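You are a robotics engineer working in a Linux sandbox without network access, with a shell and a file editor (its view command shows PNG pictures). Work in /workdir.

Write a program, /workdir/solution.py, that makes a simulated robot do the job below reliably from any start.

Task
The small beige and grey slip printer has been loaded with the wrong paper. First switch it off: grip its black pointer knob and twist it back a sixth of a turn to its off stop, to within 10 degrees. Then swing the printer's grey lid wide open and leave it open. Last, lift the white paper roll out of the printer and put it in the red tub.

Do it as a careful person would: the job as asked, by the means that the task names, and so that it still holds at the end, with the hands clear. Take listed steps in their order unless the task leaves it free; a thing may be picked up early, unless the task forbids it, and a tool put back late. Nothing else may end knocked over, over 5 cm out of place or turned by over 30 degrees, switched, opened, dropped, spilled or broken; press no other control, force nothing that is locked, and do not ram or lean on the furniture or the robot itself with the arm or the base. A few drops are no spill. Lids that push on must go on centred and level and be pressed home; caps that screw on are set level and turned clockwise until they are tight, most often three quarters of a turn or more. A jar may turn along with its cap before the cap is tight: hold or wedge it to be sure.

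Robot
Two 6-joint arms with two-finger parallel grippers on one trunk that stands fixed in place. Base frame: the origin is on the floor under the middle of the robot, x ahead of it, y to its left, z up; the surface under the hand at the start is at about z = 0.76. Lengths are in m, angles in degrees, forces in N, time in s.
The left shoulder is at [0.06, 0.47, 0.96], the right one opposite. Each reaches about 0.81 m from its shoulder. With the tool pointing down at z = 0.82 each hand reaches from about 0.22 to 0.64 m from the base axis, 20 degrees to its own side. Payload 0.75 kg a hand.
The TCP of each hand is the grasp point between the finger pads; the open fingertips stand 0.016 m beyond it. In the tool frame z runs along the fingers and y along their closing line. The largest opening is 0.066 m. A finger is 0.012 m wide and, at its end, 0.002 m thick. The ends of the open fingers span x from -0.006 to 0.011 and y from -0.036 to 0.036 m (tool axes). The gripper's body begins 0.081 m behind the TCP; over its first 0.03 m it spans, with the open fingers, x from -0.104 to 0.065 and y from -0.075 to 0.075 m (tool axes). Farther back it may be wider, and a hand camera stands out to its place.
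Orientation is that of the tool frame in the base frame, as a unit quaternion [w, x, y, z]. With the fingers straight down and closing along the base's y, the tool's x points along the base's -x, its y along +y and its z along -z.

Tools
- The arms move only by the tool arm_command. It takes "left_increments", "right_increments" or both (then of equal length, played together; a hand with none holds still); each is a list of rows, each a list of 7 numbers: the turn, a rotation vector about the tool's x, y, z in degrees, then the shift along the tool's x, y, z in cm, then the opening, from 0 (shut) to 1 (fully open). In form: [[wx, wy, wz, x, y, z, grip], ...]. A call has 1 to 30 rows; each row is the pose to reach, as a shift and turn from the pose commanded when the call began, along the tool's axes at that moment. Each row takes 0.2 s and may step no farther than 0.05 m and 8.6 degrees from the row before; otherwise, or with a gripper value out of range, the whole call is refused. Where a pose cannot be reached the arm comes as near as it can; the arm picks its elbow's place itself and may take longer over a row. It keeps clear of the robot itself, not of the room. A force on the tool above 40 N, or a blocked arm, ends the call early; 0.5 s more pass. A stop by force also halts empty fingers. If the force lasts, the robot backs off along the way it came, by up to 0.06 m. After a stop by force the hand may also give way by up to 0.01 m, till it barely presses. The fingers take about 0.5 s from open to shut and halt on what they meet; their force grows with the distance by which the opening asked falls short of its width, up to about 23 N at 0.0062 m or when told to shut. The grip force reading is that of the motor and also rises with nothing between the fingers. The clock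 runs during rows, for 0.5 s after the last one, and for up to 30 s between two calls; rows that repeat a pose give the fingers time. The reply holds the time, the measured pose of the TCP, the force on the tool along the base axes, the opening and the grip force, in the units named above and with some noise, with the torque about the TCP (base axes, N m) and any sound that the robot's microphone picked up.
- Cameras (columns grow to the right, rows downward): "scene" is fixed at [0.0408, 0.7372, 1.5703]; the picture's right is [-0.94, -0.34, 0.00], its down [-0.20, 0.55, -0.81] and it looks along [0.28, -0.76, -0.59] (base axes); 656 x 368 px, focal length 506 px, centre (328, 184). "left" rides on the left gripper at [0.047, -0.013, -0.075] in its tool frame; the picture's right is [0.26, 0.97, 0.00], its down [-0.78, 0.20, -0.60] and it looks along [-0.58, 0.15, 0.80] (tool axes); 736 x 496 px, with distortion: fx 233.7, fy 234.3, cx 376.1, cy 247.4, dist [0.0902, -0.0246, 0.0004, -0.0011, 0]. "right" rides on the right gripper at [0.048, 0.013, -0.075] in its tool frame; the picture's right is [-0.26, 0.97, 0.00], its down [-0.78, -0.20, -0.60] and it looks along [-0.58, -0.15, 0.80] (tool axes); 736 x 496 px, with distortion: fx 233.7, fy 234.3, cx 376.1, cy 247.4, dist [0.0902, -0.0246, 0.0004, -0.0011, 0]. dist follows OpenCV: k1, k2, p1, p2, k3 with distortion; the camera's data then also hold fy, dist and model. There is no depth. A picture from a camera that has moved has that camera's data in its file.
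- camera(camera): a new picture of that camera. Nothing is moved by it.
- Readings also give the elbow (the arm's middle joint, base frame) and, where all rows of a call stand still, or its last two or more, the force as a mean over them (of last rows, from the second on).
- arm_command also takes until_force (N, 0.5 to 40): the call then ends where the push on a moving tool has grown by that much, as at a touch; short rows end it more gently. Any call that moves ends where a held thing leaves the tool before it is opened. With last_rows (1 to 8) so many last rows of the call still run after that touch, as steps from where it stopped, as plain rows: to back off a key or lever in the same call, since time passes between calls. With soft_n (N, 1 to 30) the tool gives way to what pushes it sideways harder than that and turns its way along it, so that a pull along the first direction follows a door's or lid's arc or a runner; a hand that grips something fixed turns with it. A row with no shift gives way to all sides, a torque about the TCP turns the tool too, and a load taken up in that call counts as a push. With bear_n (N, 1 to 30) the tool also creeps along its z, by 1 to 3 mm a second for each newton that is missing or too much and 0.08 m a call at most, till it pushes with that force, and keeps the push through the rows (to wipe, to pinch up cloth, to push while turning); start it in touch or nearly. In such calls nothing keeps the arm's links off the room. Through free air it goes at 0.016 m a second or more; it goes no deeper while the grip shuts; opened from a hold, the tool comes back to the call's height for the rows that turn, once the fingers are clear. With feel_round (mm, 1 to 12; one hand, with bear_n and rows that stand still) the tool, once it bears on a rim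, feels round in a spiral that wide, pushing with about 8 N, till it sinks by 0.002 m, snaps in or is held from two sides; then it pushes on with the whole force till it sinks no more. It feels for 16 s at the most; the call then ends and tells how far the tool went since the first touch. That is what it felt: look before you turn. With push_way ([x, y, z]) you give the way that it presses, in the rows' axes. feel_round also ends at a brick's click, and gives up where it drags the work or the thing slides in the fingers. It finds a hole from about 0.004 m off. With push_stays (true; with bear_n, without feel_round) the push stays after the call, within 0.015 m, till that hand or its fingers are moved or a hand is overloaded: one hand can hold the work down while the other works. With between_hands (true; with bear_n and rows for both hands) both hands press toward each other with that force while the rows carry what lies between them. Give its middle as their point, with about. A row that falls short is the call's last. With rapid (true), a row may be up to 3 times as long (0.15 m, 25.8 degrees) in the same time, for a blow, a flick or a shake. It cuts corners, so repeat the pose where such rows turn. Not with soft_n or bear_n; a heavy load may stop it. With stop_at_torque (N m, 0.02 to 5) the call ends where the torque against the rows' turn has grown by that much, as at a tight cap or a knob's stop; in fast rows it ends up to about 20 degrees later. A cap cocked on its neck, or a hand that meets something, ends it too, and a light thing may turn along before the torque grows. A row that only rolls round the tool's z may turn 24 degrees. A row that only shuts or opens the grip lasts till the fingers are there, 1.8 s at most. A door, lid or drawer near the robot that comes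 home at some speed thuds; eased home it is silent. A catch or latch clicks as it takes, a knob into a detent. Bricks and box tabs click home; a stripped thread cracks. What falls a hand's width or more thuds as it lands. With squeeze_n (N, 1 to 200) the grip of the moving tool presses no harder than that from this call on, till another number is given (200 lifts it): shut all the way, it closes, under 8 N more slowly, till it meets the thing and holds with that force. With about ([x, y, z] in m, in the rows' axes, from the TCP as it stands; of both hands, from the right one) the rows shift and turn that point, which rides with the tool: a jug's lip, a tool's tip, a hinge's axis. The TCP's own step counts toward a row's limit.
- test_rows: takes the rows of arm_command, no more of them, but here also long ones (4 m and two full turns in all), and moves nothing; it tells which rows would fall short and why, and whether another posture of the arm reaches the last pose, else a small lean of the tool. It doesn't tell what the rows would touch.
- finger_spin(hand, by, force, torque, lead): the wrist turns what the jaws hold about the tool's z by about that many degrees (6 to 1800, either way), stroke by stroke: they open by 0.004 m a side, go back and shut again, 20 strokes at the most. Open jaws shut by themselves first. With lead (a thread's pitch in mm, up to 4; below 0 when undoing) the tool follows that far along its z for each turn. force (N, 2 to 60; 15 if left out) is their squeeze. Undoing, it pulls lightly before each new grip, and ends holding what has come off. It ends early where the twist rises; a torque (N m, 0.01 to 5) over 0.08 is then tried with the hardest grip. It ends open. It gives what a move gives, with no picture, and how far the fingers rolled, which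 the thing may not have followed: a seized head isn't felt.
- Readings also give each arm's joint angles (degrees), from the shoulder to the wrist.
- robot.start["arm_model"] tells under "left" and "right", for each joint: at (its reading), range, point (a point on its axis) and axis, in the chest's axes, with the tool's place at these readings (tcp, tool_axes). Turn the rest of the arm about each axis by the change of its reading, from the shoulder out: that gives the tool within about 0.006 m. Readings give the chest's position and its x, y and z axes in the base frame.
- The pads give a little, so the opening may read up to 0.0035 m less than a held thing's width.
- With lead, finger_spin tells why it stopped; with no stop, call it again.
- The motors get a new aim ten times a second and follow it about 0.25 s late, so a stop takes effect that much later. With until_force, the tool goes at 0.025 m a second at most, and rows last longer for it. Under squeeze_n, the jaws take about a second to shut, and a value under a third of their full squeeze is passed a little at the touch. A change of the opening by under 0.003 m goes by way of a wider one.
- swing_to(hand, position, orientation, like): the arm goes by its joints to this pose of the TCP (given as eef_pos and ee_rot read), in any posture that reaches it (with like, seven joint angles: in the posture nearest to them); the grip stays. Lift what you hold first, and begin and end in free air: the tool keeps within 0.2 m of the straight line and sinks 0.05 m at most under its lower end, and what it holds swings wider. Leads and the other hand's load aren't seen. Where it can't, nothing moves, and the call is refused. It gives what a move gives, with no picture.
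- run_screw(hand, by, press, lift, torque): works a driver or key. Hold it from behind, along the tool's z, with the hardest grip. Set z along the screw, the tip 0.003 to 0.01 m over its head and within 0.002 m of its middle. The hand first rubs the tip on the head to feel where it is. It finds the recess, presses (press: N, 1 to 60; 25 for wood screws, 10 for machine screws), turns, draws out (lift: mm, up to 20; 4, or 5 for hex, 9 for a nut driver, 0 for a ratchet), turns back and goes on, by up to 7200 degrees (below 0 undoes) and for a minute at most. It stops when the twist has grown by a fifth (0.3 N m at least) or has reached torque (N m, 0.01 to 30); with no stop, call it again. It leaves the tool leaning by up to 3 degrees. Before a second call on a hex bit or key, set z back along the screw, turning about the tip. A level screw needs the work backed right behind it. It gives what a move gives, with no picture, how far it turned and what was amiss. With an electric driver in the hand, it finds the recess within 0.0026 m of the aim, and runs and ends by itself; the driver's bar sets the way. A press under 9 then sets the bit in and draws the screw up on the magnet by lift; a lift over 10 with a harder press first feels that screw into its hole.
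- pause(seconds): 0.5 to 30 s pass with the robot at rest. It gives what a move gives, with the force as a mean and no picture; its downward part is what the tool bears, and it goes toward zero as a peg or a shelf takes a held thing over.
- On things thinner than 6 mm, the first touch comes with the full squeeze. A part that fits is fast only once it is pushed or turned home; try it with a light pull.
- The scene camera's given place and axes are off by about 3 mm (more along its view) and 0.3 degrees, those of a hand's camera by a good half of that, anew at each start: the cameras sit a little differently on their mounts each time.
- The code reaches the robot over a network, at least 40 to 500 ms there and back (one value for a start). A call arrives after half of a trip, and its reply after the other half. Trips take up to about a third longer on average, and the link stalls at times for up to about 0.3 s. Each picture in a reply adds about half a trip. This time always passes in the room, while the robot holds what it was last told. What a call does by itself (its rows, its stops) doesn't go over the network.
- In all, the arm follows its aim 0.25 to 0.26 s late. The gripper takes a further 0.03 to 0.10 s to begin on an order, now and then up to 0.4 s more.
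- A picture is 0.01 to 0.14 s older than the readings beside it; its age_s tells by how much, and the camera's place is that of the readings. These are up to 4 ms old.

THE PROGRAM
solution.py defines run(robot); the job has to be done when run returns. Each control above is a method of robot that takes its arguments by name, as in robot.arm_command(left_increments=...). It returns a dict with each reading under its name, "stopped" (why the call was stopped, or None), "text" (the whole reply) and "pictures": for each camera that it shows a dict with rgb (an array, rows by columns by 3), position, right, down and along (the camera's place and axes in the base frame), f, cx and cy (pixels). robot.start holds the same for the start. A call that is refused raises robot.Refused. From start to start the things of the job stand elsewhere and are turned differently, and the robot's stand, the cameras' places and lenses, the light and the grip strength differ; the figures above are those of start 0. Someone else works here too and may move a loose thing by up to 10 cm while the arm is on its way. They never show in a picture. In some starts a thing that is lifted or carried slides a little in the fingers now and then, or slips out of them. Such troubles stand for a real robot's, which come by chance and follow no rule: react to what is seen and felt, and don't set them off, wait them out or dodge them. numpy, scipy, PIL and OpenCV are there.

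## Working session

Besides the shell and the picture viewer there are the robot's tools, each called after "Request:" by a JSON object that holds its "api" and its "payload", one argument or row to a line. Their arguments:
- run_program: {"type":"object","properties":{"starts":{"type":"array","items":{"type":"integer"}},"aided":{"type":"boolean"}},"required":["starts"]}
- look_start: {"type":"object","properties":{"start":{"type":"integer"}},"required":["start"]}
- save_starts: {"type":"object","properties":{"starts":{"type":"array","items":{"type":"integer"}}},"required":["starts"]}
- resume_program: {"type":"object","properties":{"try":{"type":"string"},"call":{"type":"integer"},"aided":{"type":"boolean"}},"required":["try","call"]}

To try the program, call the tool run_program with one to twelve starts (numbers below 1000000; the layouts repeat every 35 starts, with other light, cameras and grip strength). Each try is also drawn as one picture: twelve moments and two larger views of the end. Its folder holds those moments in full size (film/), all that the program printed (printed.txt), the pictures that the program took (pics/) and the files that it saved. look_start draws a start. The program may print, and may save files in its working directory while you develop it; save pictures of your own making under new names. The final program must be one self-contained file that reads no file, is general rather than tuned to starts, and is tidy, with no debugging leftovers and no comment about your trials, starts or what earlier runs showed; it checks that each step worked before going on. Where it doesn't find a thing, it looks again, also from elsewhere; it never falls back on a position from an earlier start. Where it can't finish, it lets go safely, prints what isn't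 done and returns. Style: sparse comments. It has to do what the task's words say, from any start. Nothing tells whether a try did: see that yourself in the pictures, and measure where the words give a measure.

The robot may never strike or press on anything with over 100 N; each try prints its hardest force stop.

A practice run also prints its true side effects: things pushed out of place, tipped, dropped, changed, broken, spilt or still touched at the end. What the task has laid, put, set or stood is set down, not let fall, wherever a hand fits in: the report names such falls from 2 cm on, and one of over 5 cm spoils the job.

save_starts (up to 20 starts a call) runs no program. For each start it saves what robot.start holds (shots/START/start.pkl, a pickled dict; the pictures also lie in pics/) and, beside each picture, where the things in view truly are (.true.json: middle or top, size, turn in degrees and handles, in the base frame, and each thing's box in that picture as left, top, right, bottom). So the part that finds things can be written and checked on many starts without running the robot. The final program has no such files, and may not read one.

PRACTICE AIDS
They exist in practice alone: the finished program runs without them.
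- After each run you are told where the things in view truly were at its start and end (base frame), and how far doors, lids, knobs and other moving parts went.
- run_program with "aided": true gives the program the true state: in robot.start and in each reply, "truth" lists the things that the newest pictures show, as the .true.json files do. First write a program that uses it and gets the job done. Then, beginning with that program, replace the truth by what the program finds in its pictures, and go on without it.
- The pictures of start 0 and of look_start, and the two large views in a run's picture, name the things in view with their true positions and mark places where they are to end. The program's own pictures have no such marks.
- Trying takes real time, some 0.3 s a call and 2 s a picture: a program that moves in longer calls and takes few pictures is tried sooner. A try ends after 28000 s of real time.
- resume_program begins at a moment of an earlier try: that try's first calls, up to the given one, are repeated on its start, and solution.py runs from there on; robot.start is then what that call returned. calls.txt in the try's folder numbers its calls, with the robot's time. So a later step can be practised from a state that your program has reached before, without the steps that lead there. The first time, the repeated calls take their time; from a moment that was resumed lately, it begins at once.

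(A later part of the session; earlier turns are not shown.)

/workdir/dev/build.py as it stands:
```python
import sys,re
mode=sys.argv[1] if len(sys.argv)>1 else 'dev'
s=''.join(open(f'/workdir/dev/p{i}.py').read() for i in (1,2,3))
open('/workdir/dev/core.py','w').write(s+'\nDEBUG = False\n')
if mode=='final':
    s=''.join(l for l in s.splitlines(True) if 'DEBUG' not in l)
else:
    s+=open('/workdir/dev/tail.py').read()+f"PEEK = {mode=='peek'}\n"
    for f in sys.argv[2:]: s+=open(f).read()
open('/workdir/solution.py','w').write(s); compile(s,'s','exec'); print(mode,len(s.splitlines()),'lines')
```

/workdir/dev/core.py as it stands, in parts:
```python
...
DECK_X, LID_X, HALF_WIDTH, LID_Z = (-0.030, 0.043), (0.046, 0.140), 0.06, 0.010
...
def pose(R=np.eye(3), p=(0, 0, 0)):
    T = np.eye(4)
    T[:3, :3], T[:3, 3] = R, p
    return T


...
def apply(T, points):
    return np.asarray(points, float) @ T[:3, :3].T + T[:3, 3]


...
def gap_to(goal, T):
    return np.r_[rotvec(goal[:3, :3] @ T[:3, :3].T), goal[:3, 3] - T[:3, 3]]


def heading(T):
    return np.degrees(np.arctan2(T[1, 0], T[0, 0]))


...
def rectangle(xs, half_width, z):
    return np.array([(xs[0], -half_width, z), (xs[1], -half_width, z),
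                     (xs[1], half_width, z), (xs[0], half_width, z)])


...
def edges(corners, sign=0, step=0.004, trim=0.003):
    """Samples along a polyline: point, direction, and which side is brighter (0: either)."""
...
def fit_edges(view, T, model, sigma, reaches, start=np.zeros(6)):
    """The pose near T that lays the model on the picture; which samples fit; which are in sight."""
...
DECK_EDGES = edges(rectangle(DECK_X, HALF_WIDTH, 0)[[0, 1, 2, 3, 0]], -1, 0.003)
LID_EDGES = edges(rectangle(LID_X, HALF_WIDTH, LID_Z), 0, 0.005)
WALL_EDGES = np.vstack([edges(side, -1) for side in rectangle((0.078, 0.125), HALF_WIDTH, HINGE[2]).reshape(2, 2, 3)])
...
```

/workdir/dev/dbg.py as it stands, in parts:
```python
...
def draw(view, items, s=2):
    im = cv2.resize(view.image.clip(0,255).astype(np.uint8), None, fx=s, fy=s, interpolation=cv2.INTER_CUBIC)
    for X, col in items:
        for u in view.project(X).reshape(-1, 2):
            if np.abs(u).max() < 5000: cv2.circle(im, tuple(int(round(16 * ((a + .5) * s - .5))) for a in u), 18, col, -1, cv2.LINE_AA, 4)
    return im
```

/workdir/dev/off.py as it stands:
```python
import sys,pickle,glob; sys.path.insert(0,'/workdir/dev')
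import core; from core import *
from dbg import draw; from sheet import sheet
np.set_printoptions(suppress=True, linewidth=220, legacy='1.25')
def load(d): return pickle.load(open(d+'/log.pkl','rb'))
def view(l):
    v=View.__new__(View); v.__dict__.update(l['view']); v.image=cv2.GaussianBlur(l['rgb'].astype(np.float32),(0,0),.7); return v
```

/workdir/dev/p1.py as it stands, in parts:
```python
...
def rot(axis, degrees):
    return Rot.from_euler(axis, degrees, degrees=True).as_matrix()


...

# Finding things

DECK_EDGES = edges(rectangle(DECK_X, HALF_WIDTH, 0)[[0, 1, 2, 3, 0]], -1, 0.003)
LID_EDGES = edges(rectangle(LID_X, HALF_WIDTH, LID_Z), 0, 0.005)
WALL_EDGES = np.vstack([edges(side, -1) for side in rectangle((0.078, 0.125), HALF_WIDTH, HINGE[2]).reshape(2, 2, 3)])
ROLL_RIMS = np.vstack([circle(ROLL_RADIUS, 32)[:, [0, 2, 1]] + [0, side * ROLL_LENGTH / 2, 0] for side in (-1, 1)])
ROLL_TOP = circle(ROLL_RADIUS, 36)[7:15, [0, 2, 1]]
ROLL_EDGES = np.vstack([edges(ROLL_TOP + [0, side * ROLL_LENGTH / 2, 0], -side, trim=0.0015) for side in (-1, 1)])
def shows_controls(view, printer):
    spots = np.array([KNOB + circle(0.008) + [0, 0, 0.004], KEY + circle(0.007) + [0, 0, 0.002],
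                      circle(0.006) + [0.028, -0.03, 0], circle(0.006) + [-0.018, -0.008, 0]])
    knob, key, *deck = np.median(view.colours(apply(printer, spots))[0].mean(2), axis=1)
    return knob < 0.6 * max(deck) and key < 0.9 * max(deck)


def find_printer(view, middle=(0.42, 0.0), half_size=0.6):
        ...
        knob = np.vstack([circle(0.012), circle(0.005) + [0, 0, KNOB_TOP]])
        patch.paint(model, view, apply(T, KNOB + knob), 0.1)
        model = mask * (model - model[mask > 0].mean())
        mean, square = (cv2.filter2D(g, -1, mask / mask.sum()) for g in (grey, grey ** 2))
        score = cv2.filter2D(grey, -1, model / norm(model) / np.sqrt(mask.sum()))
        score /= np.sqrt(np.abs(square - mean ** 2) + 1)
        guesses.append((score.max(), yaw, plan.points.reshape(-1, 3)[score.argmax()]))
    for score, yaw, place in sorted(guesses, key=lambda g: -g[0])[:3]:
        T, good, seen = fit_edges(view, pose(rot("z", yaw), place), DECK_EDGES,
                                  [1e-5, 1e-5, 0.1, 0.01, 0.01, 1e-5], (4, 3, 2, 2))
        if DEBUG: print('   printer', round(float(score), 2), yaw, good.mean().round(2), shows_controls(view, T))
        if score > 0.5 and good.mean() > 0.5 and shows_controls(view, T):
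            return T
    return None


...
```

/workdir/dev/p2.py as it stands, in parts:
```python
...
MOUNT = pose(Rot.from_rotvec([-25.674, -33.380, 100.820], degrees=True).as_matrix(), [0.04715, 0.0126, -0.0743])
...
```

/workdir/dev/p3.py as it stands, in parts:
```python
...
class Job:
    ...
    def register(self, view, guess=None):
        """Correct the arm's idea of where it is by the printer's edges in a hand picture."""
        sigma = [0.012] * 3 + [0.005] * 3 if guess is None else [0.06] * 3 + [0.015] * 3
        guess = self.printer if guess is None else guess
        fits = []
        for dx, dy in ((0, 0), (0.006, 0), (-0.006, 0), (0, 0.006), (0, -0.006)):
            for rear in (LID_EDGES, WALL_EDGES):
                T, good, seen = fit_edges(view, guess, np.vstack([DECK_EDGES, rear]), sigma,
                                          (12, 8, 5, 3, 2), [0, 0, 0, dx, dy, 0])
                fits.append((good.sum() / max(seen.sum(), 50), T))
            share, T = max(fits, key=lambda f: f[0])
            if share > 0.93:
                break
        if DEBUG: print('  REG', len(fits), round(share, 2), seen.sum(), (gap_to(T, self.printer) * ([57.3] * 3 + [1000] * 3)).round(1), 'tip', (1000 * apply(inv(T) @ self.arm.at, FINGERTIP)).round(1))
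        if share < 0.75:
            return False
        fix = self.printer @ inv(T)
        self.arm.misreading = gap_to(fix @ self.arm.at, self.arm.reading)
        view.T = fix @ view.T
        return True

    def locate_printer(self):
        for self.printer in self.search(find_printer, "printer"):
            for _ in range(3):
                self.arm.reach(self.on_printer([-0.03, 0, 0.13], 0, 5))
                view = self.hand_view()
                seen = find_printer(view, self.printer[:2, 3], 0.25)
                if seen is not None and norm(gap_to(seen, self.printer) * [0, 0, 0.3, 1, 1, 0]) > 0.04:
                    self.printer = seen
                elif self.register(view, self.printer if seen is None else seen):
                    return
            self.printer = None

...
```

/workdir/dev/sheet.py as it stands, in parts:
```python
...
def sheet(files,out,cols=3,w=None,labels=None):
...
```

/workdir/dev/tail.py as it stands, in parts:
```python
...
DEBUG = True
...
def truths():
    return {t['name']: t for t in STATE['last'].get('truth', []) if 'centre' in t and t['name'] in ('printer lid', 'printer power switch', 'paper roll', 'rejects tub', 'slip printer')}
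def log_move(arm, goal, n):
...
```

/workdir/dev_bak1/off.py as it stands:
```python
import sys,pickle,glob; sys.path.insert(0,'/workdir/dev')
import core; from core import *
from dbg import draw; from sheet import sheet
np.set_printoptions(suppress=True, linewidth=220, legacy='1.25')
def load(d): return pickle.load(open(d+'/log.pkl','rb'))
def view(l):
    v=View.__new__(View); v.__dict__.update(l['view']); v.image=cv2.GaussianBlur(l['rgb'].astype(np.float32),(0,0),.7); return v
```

```bash
cd /workdir; head -32 runs/012_start55/trace.txt | cut -c1-130; echo; grep -n -A22 "^LID [89]" runs/012_start60/trace.txt | cut -c1-130 | head -30; grep -n -B3 -A28 "lift end" runs/012_start60/trace.txt | cut -c1-130 | head -36
```

```text
    mv 1 t 4.0 rows 16 at [0.259 0.404 1.151] err [-1.  -0.6  0.3 -1.1  3.8  0.8] F [9.2, -5.2, 7.7] elb 97.6 gap 0.0661 0.0
  PIC 0 scene call 2 {'itch': 60.0, ' lid': -0.0, 'roll': [0.43, -0.1, 0.806], ' tub': [0.391, -0.286, 0.785], 'nter': [0.372, -0.
   outline 0.99 [ 0.392 -0.29   0.808] -10 [1.5 0.  0. ]
  PIC 1 scene call 3 {'itch': 60.0, ' lid': -0.0, 'roll': [0.43, -0.1, 0.806], ' tub': [0.391, -0.286, 0.785], 'nter': [0.372, -0.
   printer 0.83 0 0.98 True
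    mv 4 t 6.9 rows 8 at [ 0.321 -0.111  0.989] err [-0.4  0.1  0.1 -0.2 -1.1  0.1] F [-9.2, -13.9, -2.8] elb 82.8 gap 0.066 0.1
  PIC 2 right call 5 {'itch': 60.0, ' lid': -0.0, 'roll': [0.43, -0.1, 0.806], 'nter': [0.372, -0.1, 0.803], ' tub': [0.391, -0.28
   printer 0.75 0 0.34 True
   printer 0.7 8 0.32 True
   printer 0.69 -8 0.34 True
  REG 10 0.51 150 [-0.4 -7.6  0.6 13.1 -9.8  1.2] tip [-25.7   8.1 133.6]
    mv 6 t 8.1 rows 1 at [ 0.322 -0.108  0.99 ] err [ 0.1 -0.3  0.   0.5  1.5  0.4] F [-2.2, -5.4, 0.1] elb 82.8 gap 0.066 0.1
  PIC 3 right call 7 {'itch': 60.0, ' lid': -0.0, 'roll': [0.43, -0.1, 0.806], 'nter': [0.372, -0.1, 0.803], ' tub': [0.391, -0.28
   printer 0.77 0 0.34 True
   printer 0.72 8 0.34 True
   printer 0.71 -8 0.35 True
  REG 10 0.5 150 [-0.4 -7.6  0.6 12.9 -8.3  1.3] tip [-24.8   9.3 133.6]
    mv 8 t 9.3 rows 1 at [ 0.322 -0.108  0.99 ] err [ 0.1 -0.3  0.   0.5  1.5  0.3] F [2.5, 3.2, 0.6] elb 82.8 gap 0.066 0.0
  PIC 4 right call 9 {'itch': 60.0, ' lid': -0.0, 'roll': [0.43, -0.1, 0.806], 'nter': [0.372, -0.1, 0.803], ' tub': [0.391, -0.28
   printer 0.74 0 0.46 True
   printer 0.69 8 0.33 True
   printer 0.69 -8 0.33 True
  REG 10 0.49 150 [-0.2 -7.2  0.7 12.2 -8.3  2.7] tip [-25.2   9.8 131.8]
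    mv 10 t 11.3 rows 5 at [ 0.273 -0.2    1.028] err [ 0.5 -0.2 -0.  -0.4 -0.3  1. ] F [5.9, 9.0, 0.2] elb 99.6 gap 0.066 0.1
  PIC 5 right call 11 {'itch': 60.0, ' lid': -0.0, 'roll': [0.43, -0.1, 0.806], 'nter': [0.372, -0.1, 0.803], ' tub': [0.391, -0.2
   printer 0.61 0 0.3 False
   printer 0.59 8 0.37 False
   printer 0.58 -8 0.3 False
  PIC 6 scene call 12 {'itch': 60.0, ' lid': -0.0, 'roll': [0.43, -0.1, 0.806], 'nter': [0.372, -0.1, 0.803], ' tub': [0.391, -0.2
   printer 0.83 0 0.98 True
    mv 13 t 13.9 rows 5 at [ 0.322 -0.112  0.991] err [-0.1  0.1 -0.2  0.6 -1.6  1.7] F [-9.0, -14.2, -3.6] elb 82.9 gap 0.066 0.0
  PIC 7 right call 14 {'itch': 60.0, ' lid': -0.0, 'roll': [0.43, -0.1, 0.806], 'nter': [0.372, -0.1, 0.803], ' tub': [0.391, -0.2

55:LID 97.0
56-    mv 40 t 63.3 rows 10 at [ 0.247 -0.258  0.968] err [ 0.6 -0.6  0.1  2.2 -1.1  1. ] F [8.5, 11.8, 0.6] elb 120.5 gap 0.0657 
57-  PIC 9 right call 41 {'itch': 0.0, ' lid': 100.0, 'roll': [0.43, -0.05, 0.806], ' tub': [0.273, -0.255, 0.785], 'nter': [0.372
58-   outline 0.95 [ 0.27  -0.256  0.808] 2 [1.5 1.5 0. ]
59-TUB [ 0.27  -0.256]
60-   outline 0.86 [ 0.278 -0.051  0.794] 18 [0. 3. 0.]
61-   outline 0.48 [ 0.172 -0.357  0.794] -78 [0. 3. 0.]
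62-IN None
63-    mv 42 t 66.7 rows 10 at [ 0.374 -0.052  0.931] err [ 0.1  0.2 -0.4 -1.6 -0.1  1.9] F [-12.5, -20.0, -4.6] elb 67.8 gap 0.06
64-  PIC 10 right call 43 {'itch': 0.0, ' lid': 100.0, 'roll': [0.43, -0.05, 0.806], 'nter': [0.372, -0.05, 0.803], ' tub': [0.273
65-  REG 2 0.99 111 [-0.1  0.1  0.  -0.1  0.  -0.2] tip [28.4 -0.2 72.1]
66-ROLL 1.0 [ 80.   -0.1 -35.8]
67-    mv 44 t 68.8 rows 4 at [ 0.426 -0.052  0.874] err [ 0.3 -0.4 -0.1  0.6  0.4  4.3] F [3.1, 5.8, 6.2] elb 71.0 gap 0.0657 0.1
68-    mv 45 t 69.8 rows 1 at [ 0.425 -0.053  0.868] err [-0.2 -0.   0.1  0.1 -0.6 -2.2] F [-1.7, -1.7, 3.7] elb 71.1 gap 0.0657 0
69-  PIC 11 right call 46 {'itch': 0.0, ' lid': 100.0, 'roll': [0.43, -0.05, 0.806], 'nter': [0.372, -0.05, 0.803], ' tub': [0.273
70-  REG 2 0.95 65 [ 0.1  0.1  0.1 -0.4 -0.5 -0.1] tip [82.4 -0.4  9.2]
71-ROLL 0.54 [ 79.8   0.7 -35.5]
72-    mv 47 t 71.4 rows 2 at [ 0.425 -0.051  0.858] err [-0.3  0.3  0.   0.1 -0.  -0.7] F [-3.3, -3.8, 4.1] elb 71.1 gap 0.0657 0
73-    mv 48 t 72.5 rows 1 at [ 0.426 -0.05   0.856] err [ 0.3 -0.   0.2  1.6  1.4  0.8] F [6.5, 8.9, 4.6] elb 71.5 gap 0.0657 0.2
74-    mv 49 t 73.6 rows 1 at [ 0.424 -0.053  0.85 ] err [ 0.1  0.1 -0.4 -0.5 -2.2 -2.7] F [5.8, 9.3, 2.9] elb 72.8 gap 0.0657 0.1
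75-    mv 50 t 74.6 rows 1 at [ 0.425 -0.051  0.852] err [-0.  -0.   0.4 -0.   0.2  2.2] F [-13.5, -19.3, 0.4] elb 72.1 gap 0.0657
76-    mv 51 t 75.7 rows 1 at [ 0.425 -0.051  0.846] err [-0.1 -0.  -0.3 -0.   0.7 -0.1] F [-4.6, -8.4, 3.8] elb 72.0 gap 0.0657 0
77-    mv 52 t 76.8 rows 1 at [ 0.425 -0.05   0.844] err [-0.1 -0.2  0.2  0.2  1.5  0.9] F [0.9, 1.0, 5.1] elb 72.1 gap 0.0657 0.0
78-    mv 53 t 77.9 rows 1 at [ 0.425 -0.049  0.841] err [ 0.4 -0.   0.2 -0.   2.3  0.7] F [7.1, 12.0, 9.0] elb 72.5 gap 0.0651 0.
79-PEEK roll grip gap 0.0576 call 55
80-    mv 56 t 82.7 rows 8 at [ 0.424 -0.051  0.922] err [-1.1  0.8  0.1 -0.5 -1.9 -9.8] F [-1.8, -2.6, -11.6] elb 65.0 gap 0.0576
81:PEEK lift end gap 0.0576 call 56
82-    mv 57 t 85.6 rows 10 at [ 0.279 -0.253  0.932] err [ 0.5 -0.6  0.  -1.2  1.3  1.6] F [11.2, 12.0, -2.9] elb 119.7 gap 0.057
83-  PIC 12 right call 58 {'itch': 0.0, ' lid': 100.0, 'roll': [0.274, -0.251, 0.899], ' tub': [0.273, -0.255, 0.785], 'nter': [0.
84-   outline 0.25 [ 0.238 -0.26   0.808] 8 [48.  6.  0.]
85-SHIFT [-32.  -3.]
86-    mv 59 t 87.2 rows 2 at [ 0.25  -0.256  0.931] err [ 0.   0.1 -0.3  1.1  0.7  0.8] F [11.0, 11.7, -3.3] elb 123.9 gap 0.0576
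87-  PIC 13 right call 60 {'itch': 0.0, ' lid': 100.0, 'roll': [0.244, -0.255, 0.898], ' tub': [0.273, -0.255, 0.785], 'nter': [0.
88-   outline 0.13 [ 0.238 -0.258  0.808] 4 [48.  3.  0.]
89-SHIFT None
90-  PIC 14 scene call 61 {'itch': 0.0, ' lid': 100.0, 'roll': [0.244, -0.255, 0.898], ' tub': [0.273, -0.255, 0.785], 'nter': [0.
91-   outline 0.61 [ 0.27  -0.256  0.808] 2 [3. 3. 0.]
92-    mv 62 t 89.2 rows 2 at [ 0.243 -0.258  0.964] err [ 0.  -0.   0.3 -0.2 -1.3 -2.9] F [1.2, -1.2, -12.6] elb 120.9 gap 0.0576
93-  PIC 15 right call 63 {'itch': 0.0, ' lid': 100.0, 'roll': [0.238, -0.256, 0.931], ' tub': [0.273, -0.255, 0.785], 'nter': [0.
94-   outline 0.09 [ 0.19  -0.274  0.808] -154 [36. 21.  0.]
95-TUB None
96-    mv 64 t 91.3 rows 4 at [ 0.272 -0.202  1.026] err [ 0.1 -0.1  0.1 -0.7 -2.2 -0.8] F [-9.4, -12.2, -10.2] elb 99.7 gap 0.057
97-  PIC 16 right call 65 {'itch': 0.0, ' lid': 100.0, 'roll': [0.266, -0.201, 0.993], ' tub': [0.273, -0.255, 0.785], 'nter': [0.
98-   outline 0.3 [ 0.241 -0.262  0.808] -14 [67.5 16.5  0. ]
99-    mv 66 t 93.5 rows 5 at [ 0.215 -0.263  0.968] err [ 0.3 -0.2  0.   0.9 -0.5  0.8] F [10.2, 10.6, 1.6] elb 124.8 gap 0.0576 
100-  PIC 17 right call 67 {'itch': 0.0, ' lid': 100.0, 'roll': [0.209, -0.261, 0.935], ' tub': [0.273, -0.255, 0.785], 'nter': [0
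101-   outline 0.0 [ 0.244 -0.27   0.808] -76 [169.5 279.    0. ]
102-TUB None
103-  PIC 18 scene call 68 {'itch': 0.0, ' lid': 100.0, 'roll': [0.209, -0.261, 0.935], ' tub': [0.273, -0.255, 0.785], 'nter': [0
104-   outline 0.45 [ 0.266 -0.258  0.808] 0 [15.  3.  0.]
105-    mv 69 t 95.4 rows 1 at [ 0.236 -0.259  0.967] err [ 0.1 -0.  -0.3 -3.  -0.6  0.2] F [-9.4, -9.7, -6.0] elb 121.6 gap 0.057
106-  PIC 19 right call 70 {'itch': 0.0, ' lid': 100.0, 'roll': [0.23, -0.257, 0.934], ' tub': [0.273, -0.255, 0.785], 'nter': [0.
107-   outline 0.03 [ 0.208 -0.264  0.808] 14 [75.  49.5  0. ]
108-TUB None
109-    mv 71 t 97.8 rows 6 at [ 0.273 -0.379  1.027] err [ 0.3  0.1 -0.2  0.   0.7 -0.5] F [0.5, 2.7, -13.2] elb 119.8 gap 0.0576
--
133-   outline 0.07 [ 0.226 -0.26   0.808] -170 [87.  19.5  0. ]
134-TUB None
135-Trouble: the tub is not to be seen
```

```bash
cd /workdir; cat dev/sheet.py dev/dbg.py; cat > dev/t6.py <<'E'
from off import *
A=load('/workdir/runs/012_start55'); B=load('/workdir/runs/012_start60')
sheet([A[2]['rgb'],A[5]['rgb'],B[9]['rgb'],B[12]['rgb'],B[15]['rgb'],B[16]['rgb']],'/workdir/dev/v.png',3,560)
E
cd dev; python t6.py
```

```text
import sys,glob
from PIL import Image,ImageDraw
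def sheet(files,out,cols=3,w=None,labels=None):
    ims=[Image.open(f).convert('RGB') if isinstance(f,str) else Image.fromarray(f) for f in files]
    w=w or ims[0].width; h=max(int(i.height*w/i.width) for i in ims)
    W=Image.new('RGB',(w*cols,h*((len(ims)+cols-1)//cols)))
    for k,i in enumerate(ims):
        i=i.resize((w,int(i.height*w/i.width)),Image.LANCZOS)
        t=labels[k] if labels else (files[k][-34:] if isinstance(files[k],str) else str(k))
        d=ImageDraw.Draw(i); d.rectangle((0,0,6*len(t)+4,12),fill=(0,0,0)); d.text((2,0),t,fill=(255,255,0))
        W.paste(i,(w*(k%cols),h*(k//cols)))
    W.save(out)
if __name__=='__main__':
    sheet(sys.argv[4:],sys.argv[1],int(sys.argv[2]),int(sys.argv[3]))
import cv2,numpy as np
def draw(view, items, s=2):
    im = cv2.resize(view.image.clip(0,255).astype(np.uint8), None, fx=s, fy=s, interpolation=cv2.INTER_CUBIC)
    for X, col in items:
        for u in view.project(X).reshape(-1, 2):
            if np.abs(u).max() < 5000: cv2.circle(im, tuple(int(round(16 * ((a + .5) * s - .5))) for a in u), 18, col, -1, cv2.LINE_AA, 4)
    return im
```

View /workdir/dev/v.png

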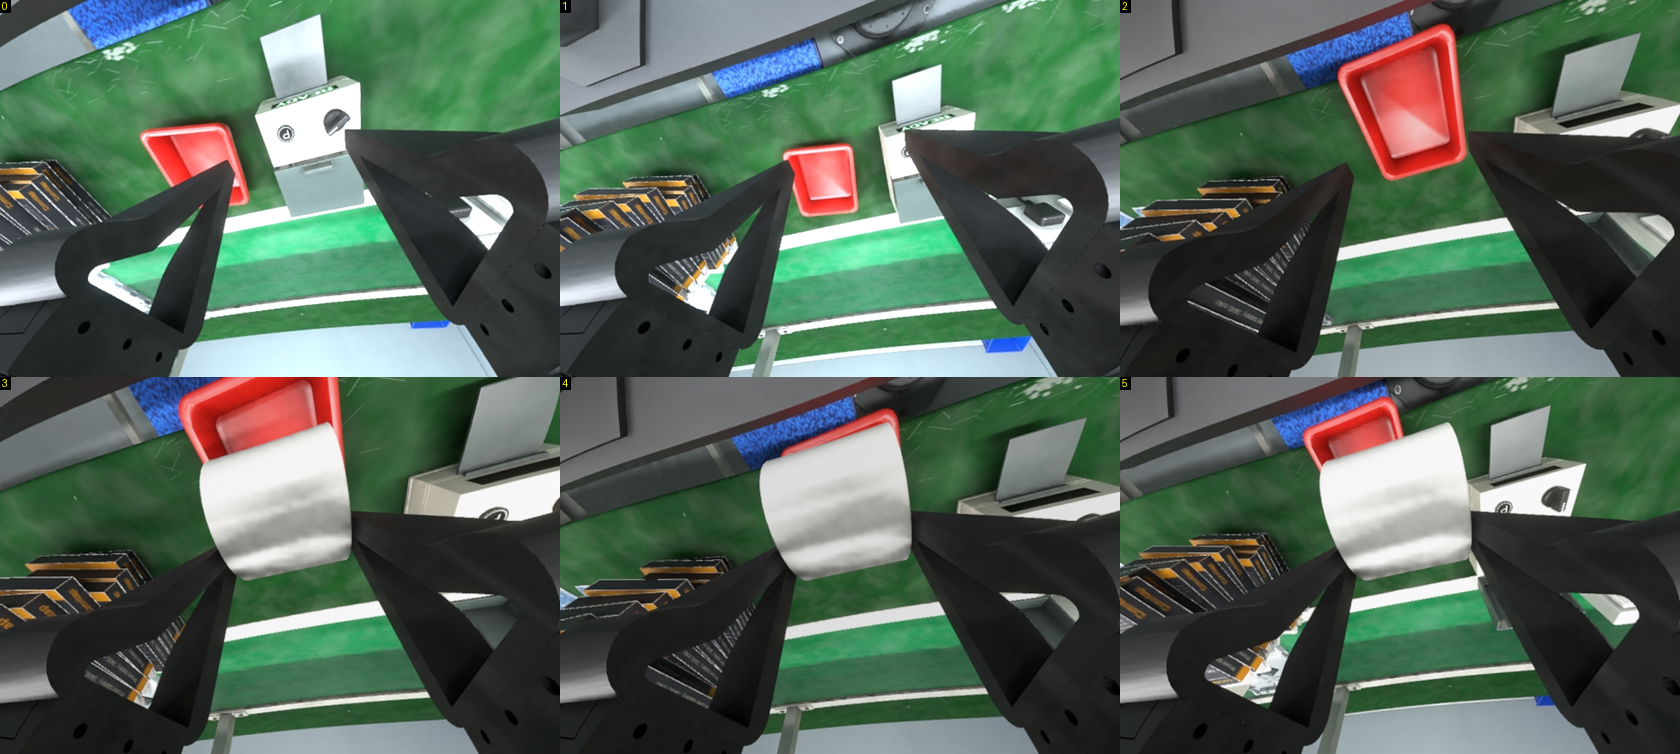

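```bash
cd /workdir/dev; cat > t6.py <<'E'
from off import *
A=load('/workdir/runs/012_start55')
l=A[2]; v=view(l); P=l['printer']; print(P[:3,3], l['mount'][:3,3])
model=np.vstack([DECK_EDGES,LID_EDGES])
ims=[]
ims.append(draw(v,[(apply(P,model[:,:3]),(255,0,255))],3)[200:950,900:1550])
best=[]
for dx in np.arange(-.024,.025,.008):
  for dy in np.arange(-.024,.025,.008):
    for dz in (-.01,0,.01):
        T,good,seen=fit_edges(v,P,model,[.06]*3+[.015]*3,(12,8,5,3,2),[0,0,0,dx,dy,dz]); best.append((good.sum()/seen.sum(),T,good,(dx,dy,dz)))
best.sort(key=lambda b:-b[0]); print([round(b[0],2) for b in best[:40]])
s,T,good,_=best[0]; print(gap_to(T,P)*([57.3]*3+[1000]*3))
ims.append(draw(v,[(apply(T,model[good,:3]),(0,0,255)),(apply(T,model[~good,:3]),(255,0,0))],3)[200:950,900:1550])
T,good,seen=fit_edges(v,P,model,[.06]*3+[.015]*3,(12,8,5,3,2))
ims.append(draw(v,[(apply(T,model[good,:3]),(0,0,255)),(apply(T,model[~good,:3]),(255,0,0))],3)[200:950,900:1550])
sheet(ims,'v.png',3,520)
E
python t6.py
```

```text
[ 0.34957312 -0.10983165  0.84199998] [ 0.04711655  0.01197921 -0.07555877]
[0.96, 0.95, 0.94, 0.92, 0.91, 0.91, 0.91, 0.91, 0.91, 0.91, 0.91, 0.91, 0.91, 0.91, 0.91, 0.91, 0.91, 0.91, 0.91, 0.91, 0.91, 0.91, 0.91, 0.91, 0.91, 0.91, 0.91, 0.91, 0.91, 0.91, 0.91, 0.87, 0.71, 0.64, 0.57, 0.57, 0.57, 0.57, 0.57, 0.56]
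[ 0.59936877 -6.69752517  1.31918838 11.73958012 18.03741708  3.35597504]
```

View /workdir/dev/v.png

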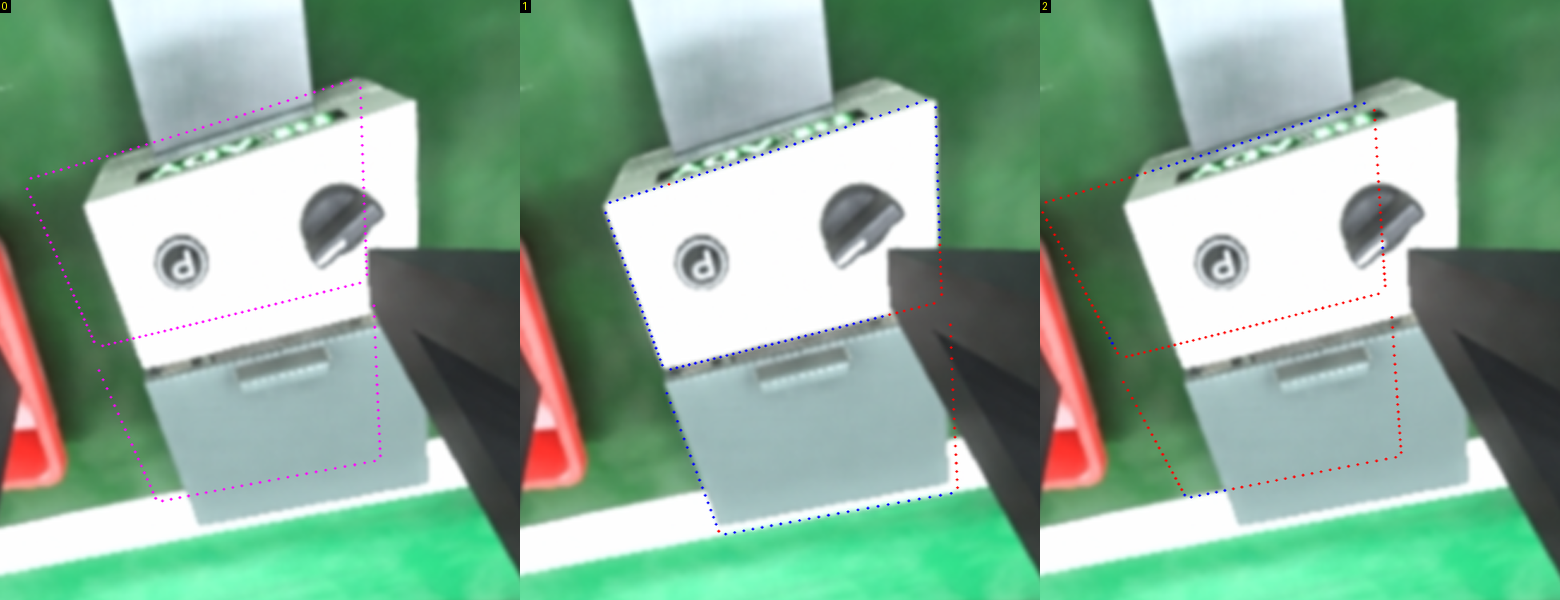

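```bash
cd /workdir/dev; nproc; cat > t7.py <<'E'
from off import *
from multiprocessing import Pool
def one(d):
    L=load(d); H=[l for l in L if l['cam']=='right']
    l=H[0]; v=view(l); P=l['printer']
    model=np.vstack([DECK_EDGES,LID_EDGES]); out=[]
    best=max(((lambda r:(r[1].sum()/r[2].sum(),r[0]))(fit_edges(v,P,DECK_EDGES,[.06]*3+[.015]*3,(12,8,5,3,2),[0,0,0,dx,dy,0])) for dx in (-.012,0,.012) for dy in (-.016,0,.016)),key=lambda f:f[0])
    s=f"{d[-11:]} deck {best[0]:.2f} {(gap_to(best[1],P)*([57.3]*3+[1000]*3)).round(1)}"
    for rs in ((12,8,5,3,2),(4,3,2,2)):
        T,g,seen=fit_edges(v,best[1],model,[.06]*3+[.015]*3,rs); s+=f" | {g.sum()/seen.sum():.2f} {(gap_to(T,P)*([57.3]*3+[1000]*3)).round(1)[[0,1,5]]}"
    return s
if __name__=='__main__':
    for s in Pool(4).map(one,sorted(glob.glob('/workdir/runs/01[0-2]*'))): print(s)
E
python t7.py
```

```text
2
/010_start0 deck 1.00 [-0.2  1.1 -0.2 -0.2 -0.   0.5] | 0.99 [0.2 0.  0. ] | 0.99 [ 0.2  0.  -0. ]
010_start12 deck 1.00 [-0.2  0.7 -0.1 -0.2  0.1  0.5] | 0.95 [-0.2 -0.  -0.1] | 0.95 [-0.2 -0.  -0.1]
010_start14 deck 1.00 [-0.2  0.5 -0.1 -0.2  0.1  0.4] | 0.95 [-0.1 -0.  -0. ] | 0.95 [-0.1 -0.  -0. ]
/010_start2 deck 1.00 [ 0.1  0.7  0.  -0.2 -0.1  0.4] | 0.96 [0.2 0.  0.1] | 0.96 [0.3 0.  0.1]
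010_start29 deck 1.00 [-0.1 -0.7  0.1  0.   0.1 -0.1] | 0.91 [-0.3 -2.5 -1.1] | 1.00 [-0.1 -0.  -0.1]
/010_start5 deck 1.00 [ 0.5  2.4  0.3 -0.3 -0.2  1.3] | 0.87 [ 0.1 -0.1 -0. ] | 0.99 [1.  3.8 1.7]
/010_start6 deck 1.00 [-0.6  1.  -0.3 -0.1  0.1  0.4] | 0.98 [-0.3 -0.1 -0.1] | 0.98 [-0.3 -0.1 -0.1]
/010_start7 deck 1.00 [ 0.1  0.8 -0.  -0.2 -0.   0.5] | 0.98 [0.2 0.1 0.1] | 0.97 [0.1 0.1 0.1]
011_start12 deck 1.00 [-0.2  0.8 -0.1 -0.2  0.1  0.5] | 0.94 [-0.2 -0.  -0.1] | 0.94 [-0.2 -0.  -0.1]
011_start14 deck 1.00 [-0.1  0.4 -0.  -0.1  0.   0.4] | 0.96 [-0.1 -0.  -0. ] | 0.96 [-0.1 -0.  -0. ]
011_start23 deck 1.00 [ 0.  -0.1  0.1 -0.1  0.   0.2] | 1.00 [-0.  0.  0.] | 1.00 [-0.  0.  0.]
/011_start6 deck 1.00 [-0.6  1.  -0.3 -0.1  0.1  0.4] | 0.96 [-0.3 -0.1 -0.1] | 0.96 [-0.3 -0.1 -0.1]
/011_start8 deck 1.00 [-0.   1.2  0.  -0.2  0.   0.7] | 0.96 [ 0.  -0.  -0.1] | 0.96 [ 0.1 -0.  -0.1]
/011_start9 deck 1.00 [-0.2  1.1 -0.1 -0.1  0.   0.4] | 0.90 [-0.1 -0.  -0. ] | 0.90 [-0.1 -0.  -0.1]
012_start35 deck 1.00 [-0.1  0.6 -0.1 -0.1 -0.   0.3] | 0.96 [0.2 0.  0. ] | 0.96 [0.2 0.  0. ]
012_start45 deck 1.00 [-0.1  1.4 -0.  -0.3  0.1  0.8] | 0.96 [0.  0.1 0.1] | 0.99 [0.  2.2 1. ]
012_start46 deck 1.00 [-3.  -4.3  7.9 11.2  1.6  0.3] | 0.96 [-2.4 -6.2 -0.4] | 0.99 [-2.7 -3.2  0.6]
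012_start48 deck 1.00 [-0.   1.5  0.  -0.2  0.   0.8] | 0.92 [-0.1 -0.  -0.1] | 1.00 [0.2 2.3 1.1]
012_start50 deck 1.00 [ 0.3  1.2  0.  -0.2 -0.1  0.7] | 0.95 [0.4 0.1 0.2] | 0.95 [0.4 0.1 0.2]
012_start52 deck 1.00 [-0.2  0.9 -0.  -0.2  0.1  0.5] | 0.99 [-0.2 -0.  -0.1] | 0.99 [-0.2 -0.  -0.1]
012_start53 deck 0.99 [-0.1 -0.2 -0.  -0.   0.   0.1] | 0.99 [-0. -0. -0.] | 0.99 [-0. -0. -0.]
012_start55 deck 0.98 [-0.2 -5.2  0.7 11.7 18.1  3.8] | 0.91 [ 0.4 -6.8  3.1] | 0.91 [ 0.3 -6.8  3.1]
012_start56 deck 0.98 [-0.2  0.6 -0.1 -0.1  0.1  0.4] | 0.96 [-0.2 -0.1 -0.1] | 0.96 [-0.2 -0.  -0.1]
012_start59 deck 1.00 [-0.7  1.3 -0.2 -0.2  0.2  0.5] | 0.94 [-0.8 -0.3 -0.4] | 1.00 [-0.6  2.2  0.7]
012_start60 deck 1.00 [-0.2 -0.5 -0.  -0.   0.1  0. ] | 1.00 [-0.1 -0.  -0. ] | 1.00 [-0. -0. -0.]
012_start62 deck 1.00 [-0.1  0.8 -0.  -0.2  0.1  0.6] | 0.98 [-0.1  0.   0. ] | 0.98 [-0.1  0.   0. ]
```

```bash
cd /workdir/dev; cat >> off.py <<'E'
import json
def raw(d,l):
    """view with the camera pose as read (only the mount corrected)"""
    j=json.load(open(f"{d}/pics/{l['call']:03d}_{l['cam']}.json")); v=view(l)
    axes=np.stack([j['right'],j['down'],j['along']],1); v.T=pose(Rot.from_matrix(axes).as_matrix(),j['position'])@inv(MOUNT)@l['mount']; return v
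E
ls ../runs/012_start45/pics | head -12; head -c 400 ../runs/012_start45/pics/005_right.json; cat > t7.py <<'E'
from off import *
from multiprocessing import Pool
SIDES=np.vstack([edges(s,0,.005) for s in rectangle(LID_X,HALF_WIDTH,LID_Z).reshape(2,2,3)])
def one(d):
    L=load(d); s=d[-11:]
    for l in L:
        if l['cam']!='right' or l['tag'] or 'printer lid' not in l['truth']: continue
        v=view(l); P=l['printer']; r=raw(d,l)
        if P is None or abs(v.T[1,3]-P[1,3])>.08: continue
        op=l['truth']['printer lid']['now']>50
        s+=' | '
        for rear in ([WALL_EDGES] if op else [LID_EDGES,SIDES]):
            T0,_,_=fit_edges(v,P,DECK_EDGES,[.06]*3+[.015]*3,(8,5,3,2))
            T,g,seen=fit_edges(v,T0,np.vstack([DECK_EDGES,rear]),[.06]*3+[.015]*3,(5,3,2,2))
            cam=P@inv(T)@v.T; e=np.degrees(gap_to(cam,r.T)[:3]); s+=f"{'o' if op else ''}{e[1]:.1f}({100*g.sum()/seen.sum():.0f}) "
    return s
if __name__=='__main__':
    for s in Pool(2).map(one,[d for d in sorted(glob.glob('/workdir/runs/012*')) if d[-2:] not in ('55','60')]): print(s)
E
python t7.py
```

```text
000_left.json
000_left.png
000_right.json
000_right.png
000_scene.json
000_scene.png
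001_scene.json
001_scene.png
002_scene.json
002_scene.png
004_right.json
004_right.pnghead: cannot open '../runs/012_start45/pics/005_right.json' for reading: No such file or directory
multiprocessing.pool.RemoteTraceback: 
"""
Traceback (most recent call last):
  File "/workdir/dev/t7.py", line 8, in one
    v=view(l); P=l['printer']; r=raw(d,l)
                                 ~~~^^^^^
  File "/workdir/dev/off.py", line 11, in raw
    j=json.load(open(f"{d}/pics/{l['call']:03d}_{l['cam']}.json")); v=view(l)
                ~~~~^^^^^^^^^^^^^^^^^^^^^^^^^^^^^^^^^^^^^^^^^^^^^
FileNotFoundError: [Errno 2] No such file or directory: '/workdir/runs/012_start46/pics/007_right.json'
"""

The above exception was the direct cause of the following exception:

Traceback (most recent call last):
  File "/workdir/dev/t7.py", line 18, in <module>
    for s in Pool(2).map(one,[d for d in sorted(glob.glob('/workdir/runs/012*')) if d[-2:] not in ('55','60')]): print(s)
             ~~~~~~~~~~~^^^^^^^^^^^^^^^^^^^^^^^^^^^^^^^^^^^^^^^^^^^^^^^^^^^^^^^^^^^^^^^^^^^^^^^^^^^^^^^^^^^^^^^
FileNotFoundError: [Errno 2] No such file or directory: '/workdir/runs/012_start46/pics/007_right.json'
```

```bash
cd /workdir/dev; ls ../runs/012_start46/pics | grep right.json | tr '\n' ' '; grep -c "PIC.*right" ../runs/012_start46/trace.txt; python - <<'E'
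s=open('off.py').read()
s=s.replace("def load(d): return pickle.load(open(d+'/log.pkl','rb'))","""def load(d):
    L=pickle.load(open(d+'/log.pkl','rb'))
    for l,f in zip([l for l in L if l['cam']=='right'],sorted(glob.glob(d+'/pics/*_right.json'))[1:]): l['json']=f
    return L""")
s=s.replace("""open(f"{d}/pics/{l['call']:03d}_{l['cam']}.json")""","open(l['json'])")
open('off.py','w').write(s)
E
python t7.py 2>&1 | tail -12
```

```text
000_right.json 005_right.json 008_right.json 010_right.json 013_right.json 028_right.json 030_right.json 032_right.json 049_right.json 051_right.json 054_right.json 057_right.json 062_right.json 077_right.json 092_right.json 094_right.json 15
012_start35 | 0.9(96) -0.1(97)  | 0.2(99) 0.1(99)  | -0.1(91) -0.2(91)  | 0.2(100) -0.0(100)  | 0.3(96) 0.2(97)  | 0.3(100) -0.3(100)  | o0.2(99)  | o0.1(100)  | o-0.6(99)  | o0.3(89) 
012_start45 | -1.3(96) -3.0(99)  | -2.6(99) -2.8(99)  | -3.0(95) -3.0(95)  | -2.6(99) -2.9(99)  | -2.5(96) -2.6(96)  | -2.4(99) -3.1(99)  | o-2.6(98)  | o-2.8(99)  | o-2.4(100)  | o-2.5(98)  | o-2.1(89) 
012_start46 | -0.7(44) -2.7(47)  | 3.8(98) 3.8(98)  | 3.9(99) 3.6(100)  | 3.5(92) 3.5(92)  | 3.9(99) 3.7(99)  | 4.1(94) 3.9(96)  | 4.0(100) 3.6(100)  | o3.8(100)  | o3.9(99)  | o3.0(100)  | o3.1(99)  | o3.8(93) 
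012_start48 | 1.1(91) -1.0(100)  | -0.7(100) -0.8(100)  | -1.1(88) -1.2(89)  | -0.7(99) -0.9(99)  | -0.5(96) -0.4(94)  | -0.5(100) -1.0(100)  | o-0.9(95)  | o-0.9(100)  | o-0.8(99)  | o-0.2(92) 
012_start50 | -2.9(95) -4.4(98)  | -3.9(100) -4.0(100)  | -4.8(92) -4.6(94)  | -3.9(99) -4.1(99)  | -3.8(89) -4.1(91)  | -3.7(99) -4.4(100)  | o-4.0(99)  | o-4.2(99)  | o-4.6(100)  | o-4.6(97)  | o-3.2(92) 
012_start52 | 1.8(99) 0.5(99)  | 0.8(99) 0.5(100)  | 0.5(87) 0.4(87)  | 0.7(99) 0.4(99)  | 0.9(90) 1.3(89)  | 0.8(97) 0.2(100)  | o1.4(90)  | o0.7(99)  | o0.6(100)  | o-0.2(100)  | o0.5(87) 
012_start53 | 1.0(99) 0.9(99)  | 1.2(99) 0.8(100)  | 0.8(92) 0.7(92)  | 1.1(99) 0.9(99)  | 1.1(99) 0.9(99)  | 1.2(100) 0.6(99)  | o0.9(98)  | o0.8(99)  | o0.9(98)  | o0.9(100)  | o0.9(89) 
012_start56 | 3.0(96) 1.8(98)  | 1.7(99) 1.4(99)  | 1.4(90) 1.4(90)  | 1.7(98) 1.5(99)  | 1.7(97) 1.6(96)  | 1.7(98) 1.0(98)  | o1.6(98)  | o1.5(100)  | o1.4(100)  | o0.6(98)  | o1.6(90) 
012_start59 | 5.3(95) 3.2(100)  | 3.4(99) 3.2(99)  | 3.1(91) 3.1(92)  | 3.3(99) 3.2(99)  | 3.2(99) 3.0(99)  | 3.1(98) 2.7(99)  | o3.0(99)  | o3.2(100)  | o2.1(100)  | o2.1(100)  | o3.0(93) 
012_start62 | -1.1(98) -2.2(100)  | -1.9(99) -2.1(99)  | -1.9(90) -2.0(89)  | -2.0(98) -2.2(99)  | -1.9(98) -2.2(98)  | -1.8(100) -2.3(99)  | o-2.1(99)  | o-2.1(100)  | o-2.7(100)  | o-2.0(90) 
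```

```bash
cd /workdir/dev; grep -E "REG|printer|PIC" ../runs/012_start46/trace.txt | cut -c1-110 | head -16; python - <<'E'
from off import *
for d in sorted(glob.glob('/workdir/runs/012*')):
    L=load(d); l=[l for l in L if l['cam']=='right'][2]; r=raw(d,l); v=view(l)
    print(d[-7:], round(heading(l['printer']),1), (gap_to(v.T,r.T)*([57.3]*3+[1000]*3)).round(1))
E
```

```text
  PIC 0 scene call 2 {'itch': 60.0, ' lid': -0.0, 'roll': [0.43, -0.1, 0.806], ' tub': [0.302, -0.3, 0.785]}
  PIC 1 scene call 3 {'itch': 60.0, ' lid': -0.0, 'roll': [0.43, -0.1, 0.806], ' tub': [0.302, -0.3, 0.785]}
   printer 0.85 0 1.0 True
  PIC 2 right call 5 {'itch': 60.0, ' lid': -0.0, 'roll': [0.43, -0.1, 0.806], 'nter': [0.372, -0.1, 0.803], '
   printer 0.85 8 0.57 True
  PIC 3 right call 7 {'itch': 60.0, ' lid': -0.0, 'roll': [0.43, -0.1, 0.806], 'nter': [0.372, -0.1, 0.803], '
   printer 0.86 8 0.79 True
  REG 2 0.98 150 [-2.7 -3.7 -0.8  0.6 -1.7 -1.4] tip [-21.9  -5.2 132.8]
  PIC 4 right call 9 {'itch': 60.0, ' lid': -0.0, 'roll': [0.43, -0.1, 0.806], 'nter': [0.372, -0.1, 0.803], '
  REG 2 0.99 137 [ 0.3 -0.2  0.6  2.3  0.2 -0.3] tip [-10.2  21.3  61.2]
  PIC 5 right call 11 {'itch': 60.0, ' lid': -0.0, 'roll': [0.43, -0.1, 0.806], 'nter': [0.372, -0.1, 0.803], 
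  REG 10 0.92 147 [-0.3  0.3  0.2  0.8 -0.4 -0.1] tip [-0.7 30.4 41.3]
  PIC 6 right call 23 {'itch': -0.0, ' lid': -0.0, 'roll': [0.43, -0.1, 0.806], 'nter': [0.372, -0.1, 0.803], 
  REG 2 0.99 136 [ 0.4 -0.3 -0.2 -1.3  0.8  0.2] tip [-8.9 19.5 58.7]
  PIC 7 right call 25 {'itch': -0.0, ' lid': -0.0, 'roll': [0.43, -0.1, 0.806], 'nter': [0.372, -0.1, 0.803], 
  REG 2 0.96 131 [-0.7 -0.1  0.2 -1.9 -4.5  1.8] tip [22.6  3.7 68.2]
start35 0.0 [-1.9 -0.  -1.7  0.3  0.7 -0.5]
start45 0.2 [-0.1 -2.9  3.3 -1.7  7.3  1.5]
start46 8.8 [ 2.5  3.9  0.2 12.2 -8.8  6.9]
start48 0.4 [ 0.8 -0.9  0.   4.6 13.6  3.4]
start50 0.1 [-1.9 -4.4  4.3 -2.8 -4.2 -3.6]
start52 -0.0 [ 1.8  0.5 -0.7 -3.6  4.3  5.5]
start53 -0.2 [ 0.5  0.9 -2.4 -3.6 -5.   2.8]
start55 0.1 [0. 0. 0. 0. 0. 0.]
start56 0.2 [ 2.   1.5 -2.  -2.5 -0.2  5.8]
start59 0.3 [ 3.1  3.2 -4.6  3.5  2.   9.4]
start60 0.2 [ 1.  -0.1 -0.7 -5.  -1.5  5.4]
start62 -0.2 [ 0.8 -1.9  0.3 -2.2  5.8  2.9]
```

```bash
cd /workdir/dev; python - <<'E'
s=open('p1.py').read()
s=s.replace("""LID_EDGES = edges(rectangle(LID_X, HALF_WIDTH, LID_Z), 0, 0.005)
""","""LID_EDGES = np.vstack([edges(side, 0) for side in rectangle(LID_X, HALF_WIDTH, LID_Z).reshape(2, 2, 3)])
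""")
s=s.replace("""        T, good, seen = fit_edges(view, pose(rot("z", yaw), place), DECK_EDGES,
                                  [1e-5, 1e-5, 0.1, 0.01, 0.01, 1e-5], (4, 3, 2, 2))
        if DEBUG: print('   printer', round(float(score), 2), yaw, good.mean().round(2), shows_controls(view, T))
        if score > 0.5 and good.mean() > 0.5 and shows_controls(view, T):
            return T
""","""        reaches = np.geomspace(0.009 * view.focal[0] / norm(place - view.T[:3, 3]), 2, 4)
        level = fit_edges(view, pose(rot("z", yaw), place), DECK_EDGES, KEPT_LEVEL, reaches)[0]
        tilted, good, _ = fit_edges(view, level, DECK_EDGES, LOOSELY, reaches)
        if DEBUG: print('   printer', round(float(score), 2), yaw, good.mean().round(2), shows_controls(view, tilted))
        if score > 0.5 and good.mean() > 0.55 and shows_controls(view, tilted):
            return level
""")
s=s.replace("""# Finding things

""","""# Finding things

# How far a fit may turn (rad) and shift (m) its guess.
KEPT_LEVEL = [1e-5, 1e-5, 0.1, 0.01, 0.01, 1e-5]
LOOSELY, CLOSELY = [0.06] * 3 + [0.015] * 3, [0.012] * 3 + [0.005] * 3

""")
open('p1.py','w').write(s)
s=open('p3.py').read()
s=s.replace("""        sigma = [0.012] * 3 + [0.005] * 3 if guess is None else [0.06] * 3 + [0.015] * 3
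        guess = self.printer if guess is None else guess
""","""        guess, sigma = (self.printer, CLOSELY) if guess is None else (guess, LOOSELY)
""")
s=s.replace("[0, 0, 0.3, 1, 1, 0]) > 0.04","[0, 0, 0.15, 1, 1, 0]) > 0.05")
open('p3.py','w').write(s)
E
python build.py dev; ls ../shots/0 ../shots/0/pics; cat t5.py | head -30
```

```text
dev 847 lines
../shots/0:
pics
start.pkl

../shots/0/pics:
000_left.json
000_left.png
000_left.true.json
000_right.json
000_right.png
000_right.true.json
000_scene.json
000_scene.png
000_scene.true.json
import sys,pickle,time; sys.path.insert(0,'dev')
import p1; from p1 import *
from lay import things
p1.DEBUG=True
np.set_printoptions(suppress=True,linewidth=200)
for i in range(10,35):
    s=pickle.load(open(f'shots/{i}/start.pkl','rb')); T=things(i)
    P=np.array(T['printer lid'][0]['pivot'])-HINGE; tb=T.get('rejects tub',[dict(centre=[0,0,0],yaw=0)])[0]
    v=View(s['pictures']['scene']); t=time.time()
    import io,contextlib; b=io.StringIO()
    with contextlib.redirect_stdout(b):
        A=find_printer(v); t1=time.time(); B=find_tub([v]); t2=time.time()
    print(i,None if A is None else ((1000*(A[:3,3]-P))[:2].round(1),round(heading(A),1)), None if B is None else ((1000*(B[:2,3]-tb['centre'][:2])).round(1),wrap(heading(B)-tb['yaw']-90,180).round(0)),round(t1-t,2),round(t2-t1,2),' '.join(b.getvalue().split()))
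```

Request:
{"api": "save_starts", "payload": {
  "starts": [100,101,102,103,104,105,106,107,108,109,110,111,112,113,114,115,116,117,118,119]
}}

```text
shots/100: start.pkl, pics/000_scene.true.json, pics/000_right.true.json, pics/000_left.true.json
shots/101: start.pkl, pics/000_scene.true.json, pics/000_right.true.json, pics/000_left.true.json
shots/102: start.pkl, pics/000_scene.true.json, pics/000_right.true.json, pics/000_left.true.json
shots/103: start.pkl, pics/000_scene.true.json, pics/000_right.true.json, pics/000_left.true.json
shots/104: start.pkl, pics/000_scene.true.json, pics/000_right.true.json, pics/000_left.true.json
shots/105: start.pkl, pics/000_scene.true.json, pics/000_right.true.json, pics/000_left.true.json
shots/106: start.pkl, pics/000_scene.true.json, pics/000_right.true.json, pics/000_left.true.json
shots/107: start.pkl, pics/000_scene.true.json, pics/000_right.true.json, pics/000_left.true.json
shots/108: start.pkl, pics/000_scene.true.json, pics/000_right.true.json, pics/000_left.true.json
shots/109: start.pkl, pics/000_scene.true.json, pics/000_right.true.json, pics/000_left.true.json
shots/110: start.pkl, pics/000_scene.true.json, pics/000_right.true.json, pics/000_left.true.json
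shots/111: start.pkl, pics/000_scene.true.json, pics/000_right.true.json, pics/000_left.true.json
shots/112: start.pkl, pics/000_scene.true.json, pics/000_right.true.json, pics/000_left.true.json
shots/113: start.pkl, pics/000_scene.true.json, pics/000_right.true.json, pics/000_left.true.json
shots/114: start.pkl, pics/000_scene.true.json, pics/000_right.true.json, pics/000_left.true.json
shots/115: start.pkl, pics/000_scene.true.json, pics/000_right.true.json, pics/000_left.true.json
shots/116: start.pkl, pics/000_scene.true.json, pics/000_right.true.json, pics/000_left.true.json
shots/117: start.pkl, pics/000_scene.true.json, pics/000_right.true.json, pics/000_left.true.json
shots/118: start.pkl, pics/000_scene.true.json, pics/000_right.true.json, pics/000_left.true.json
shots/119: start.pkl, pics/000_scene.true.json, pics/000_right.true.json, pics/000_left.true.json
```

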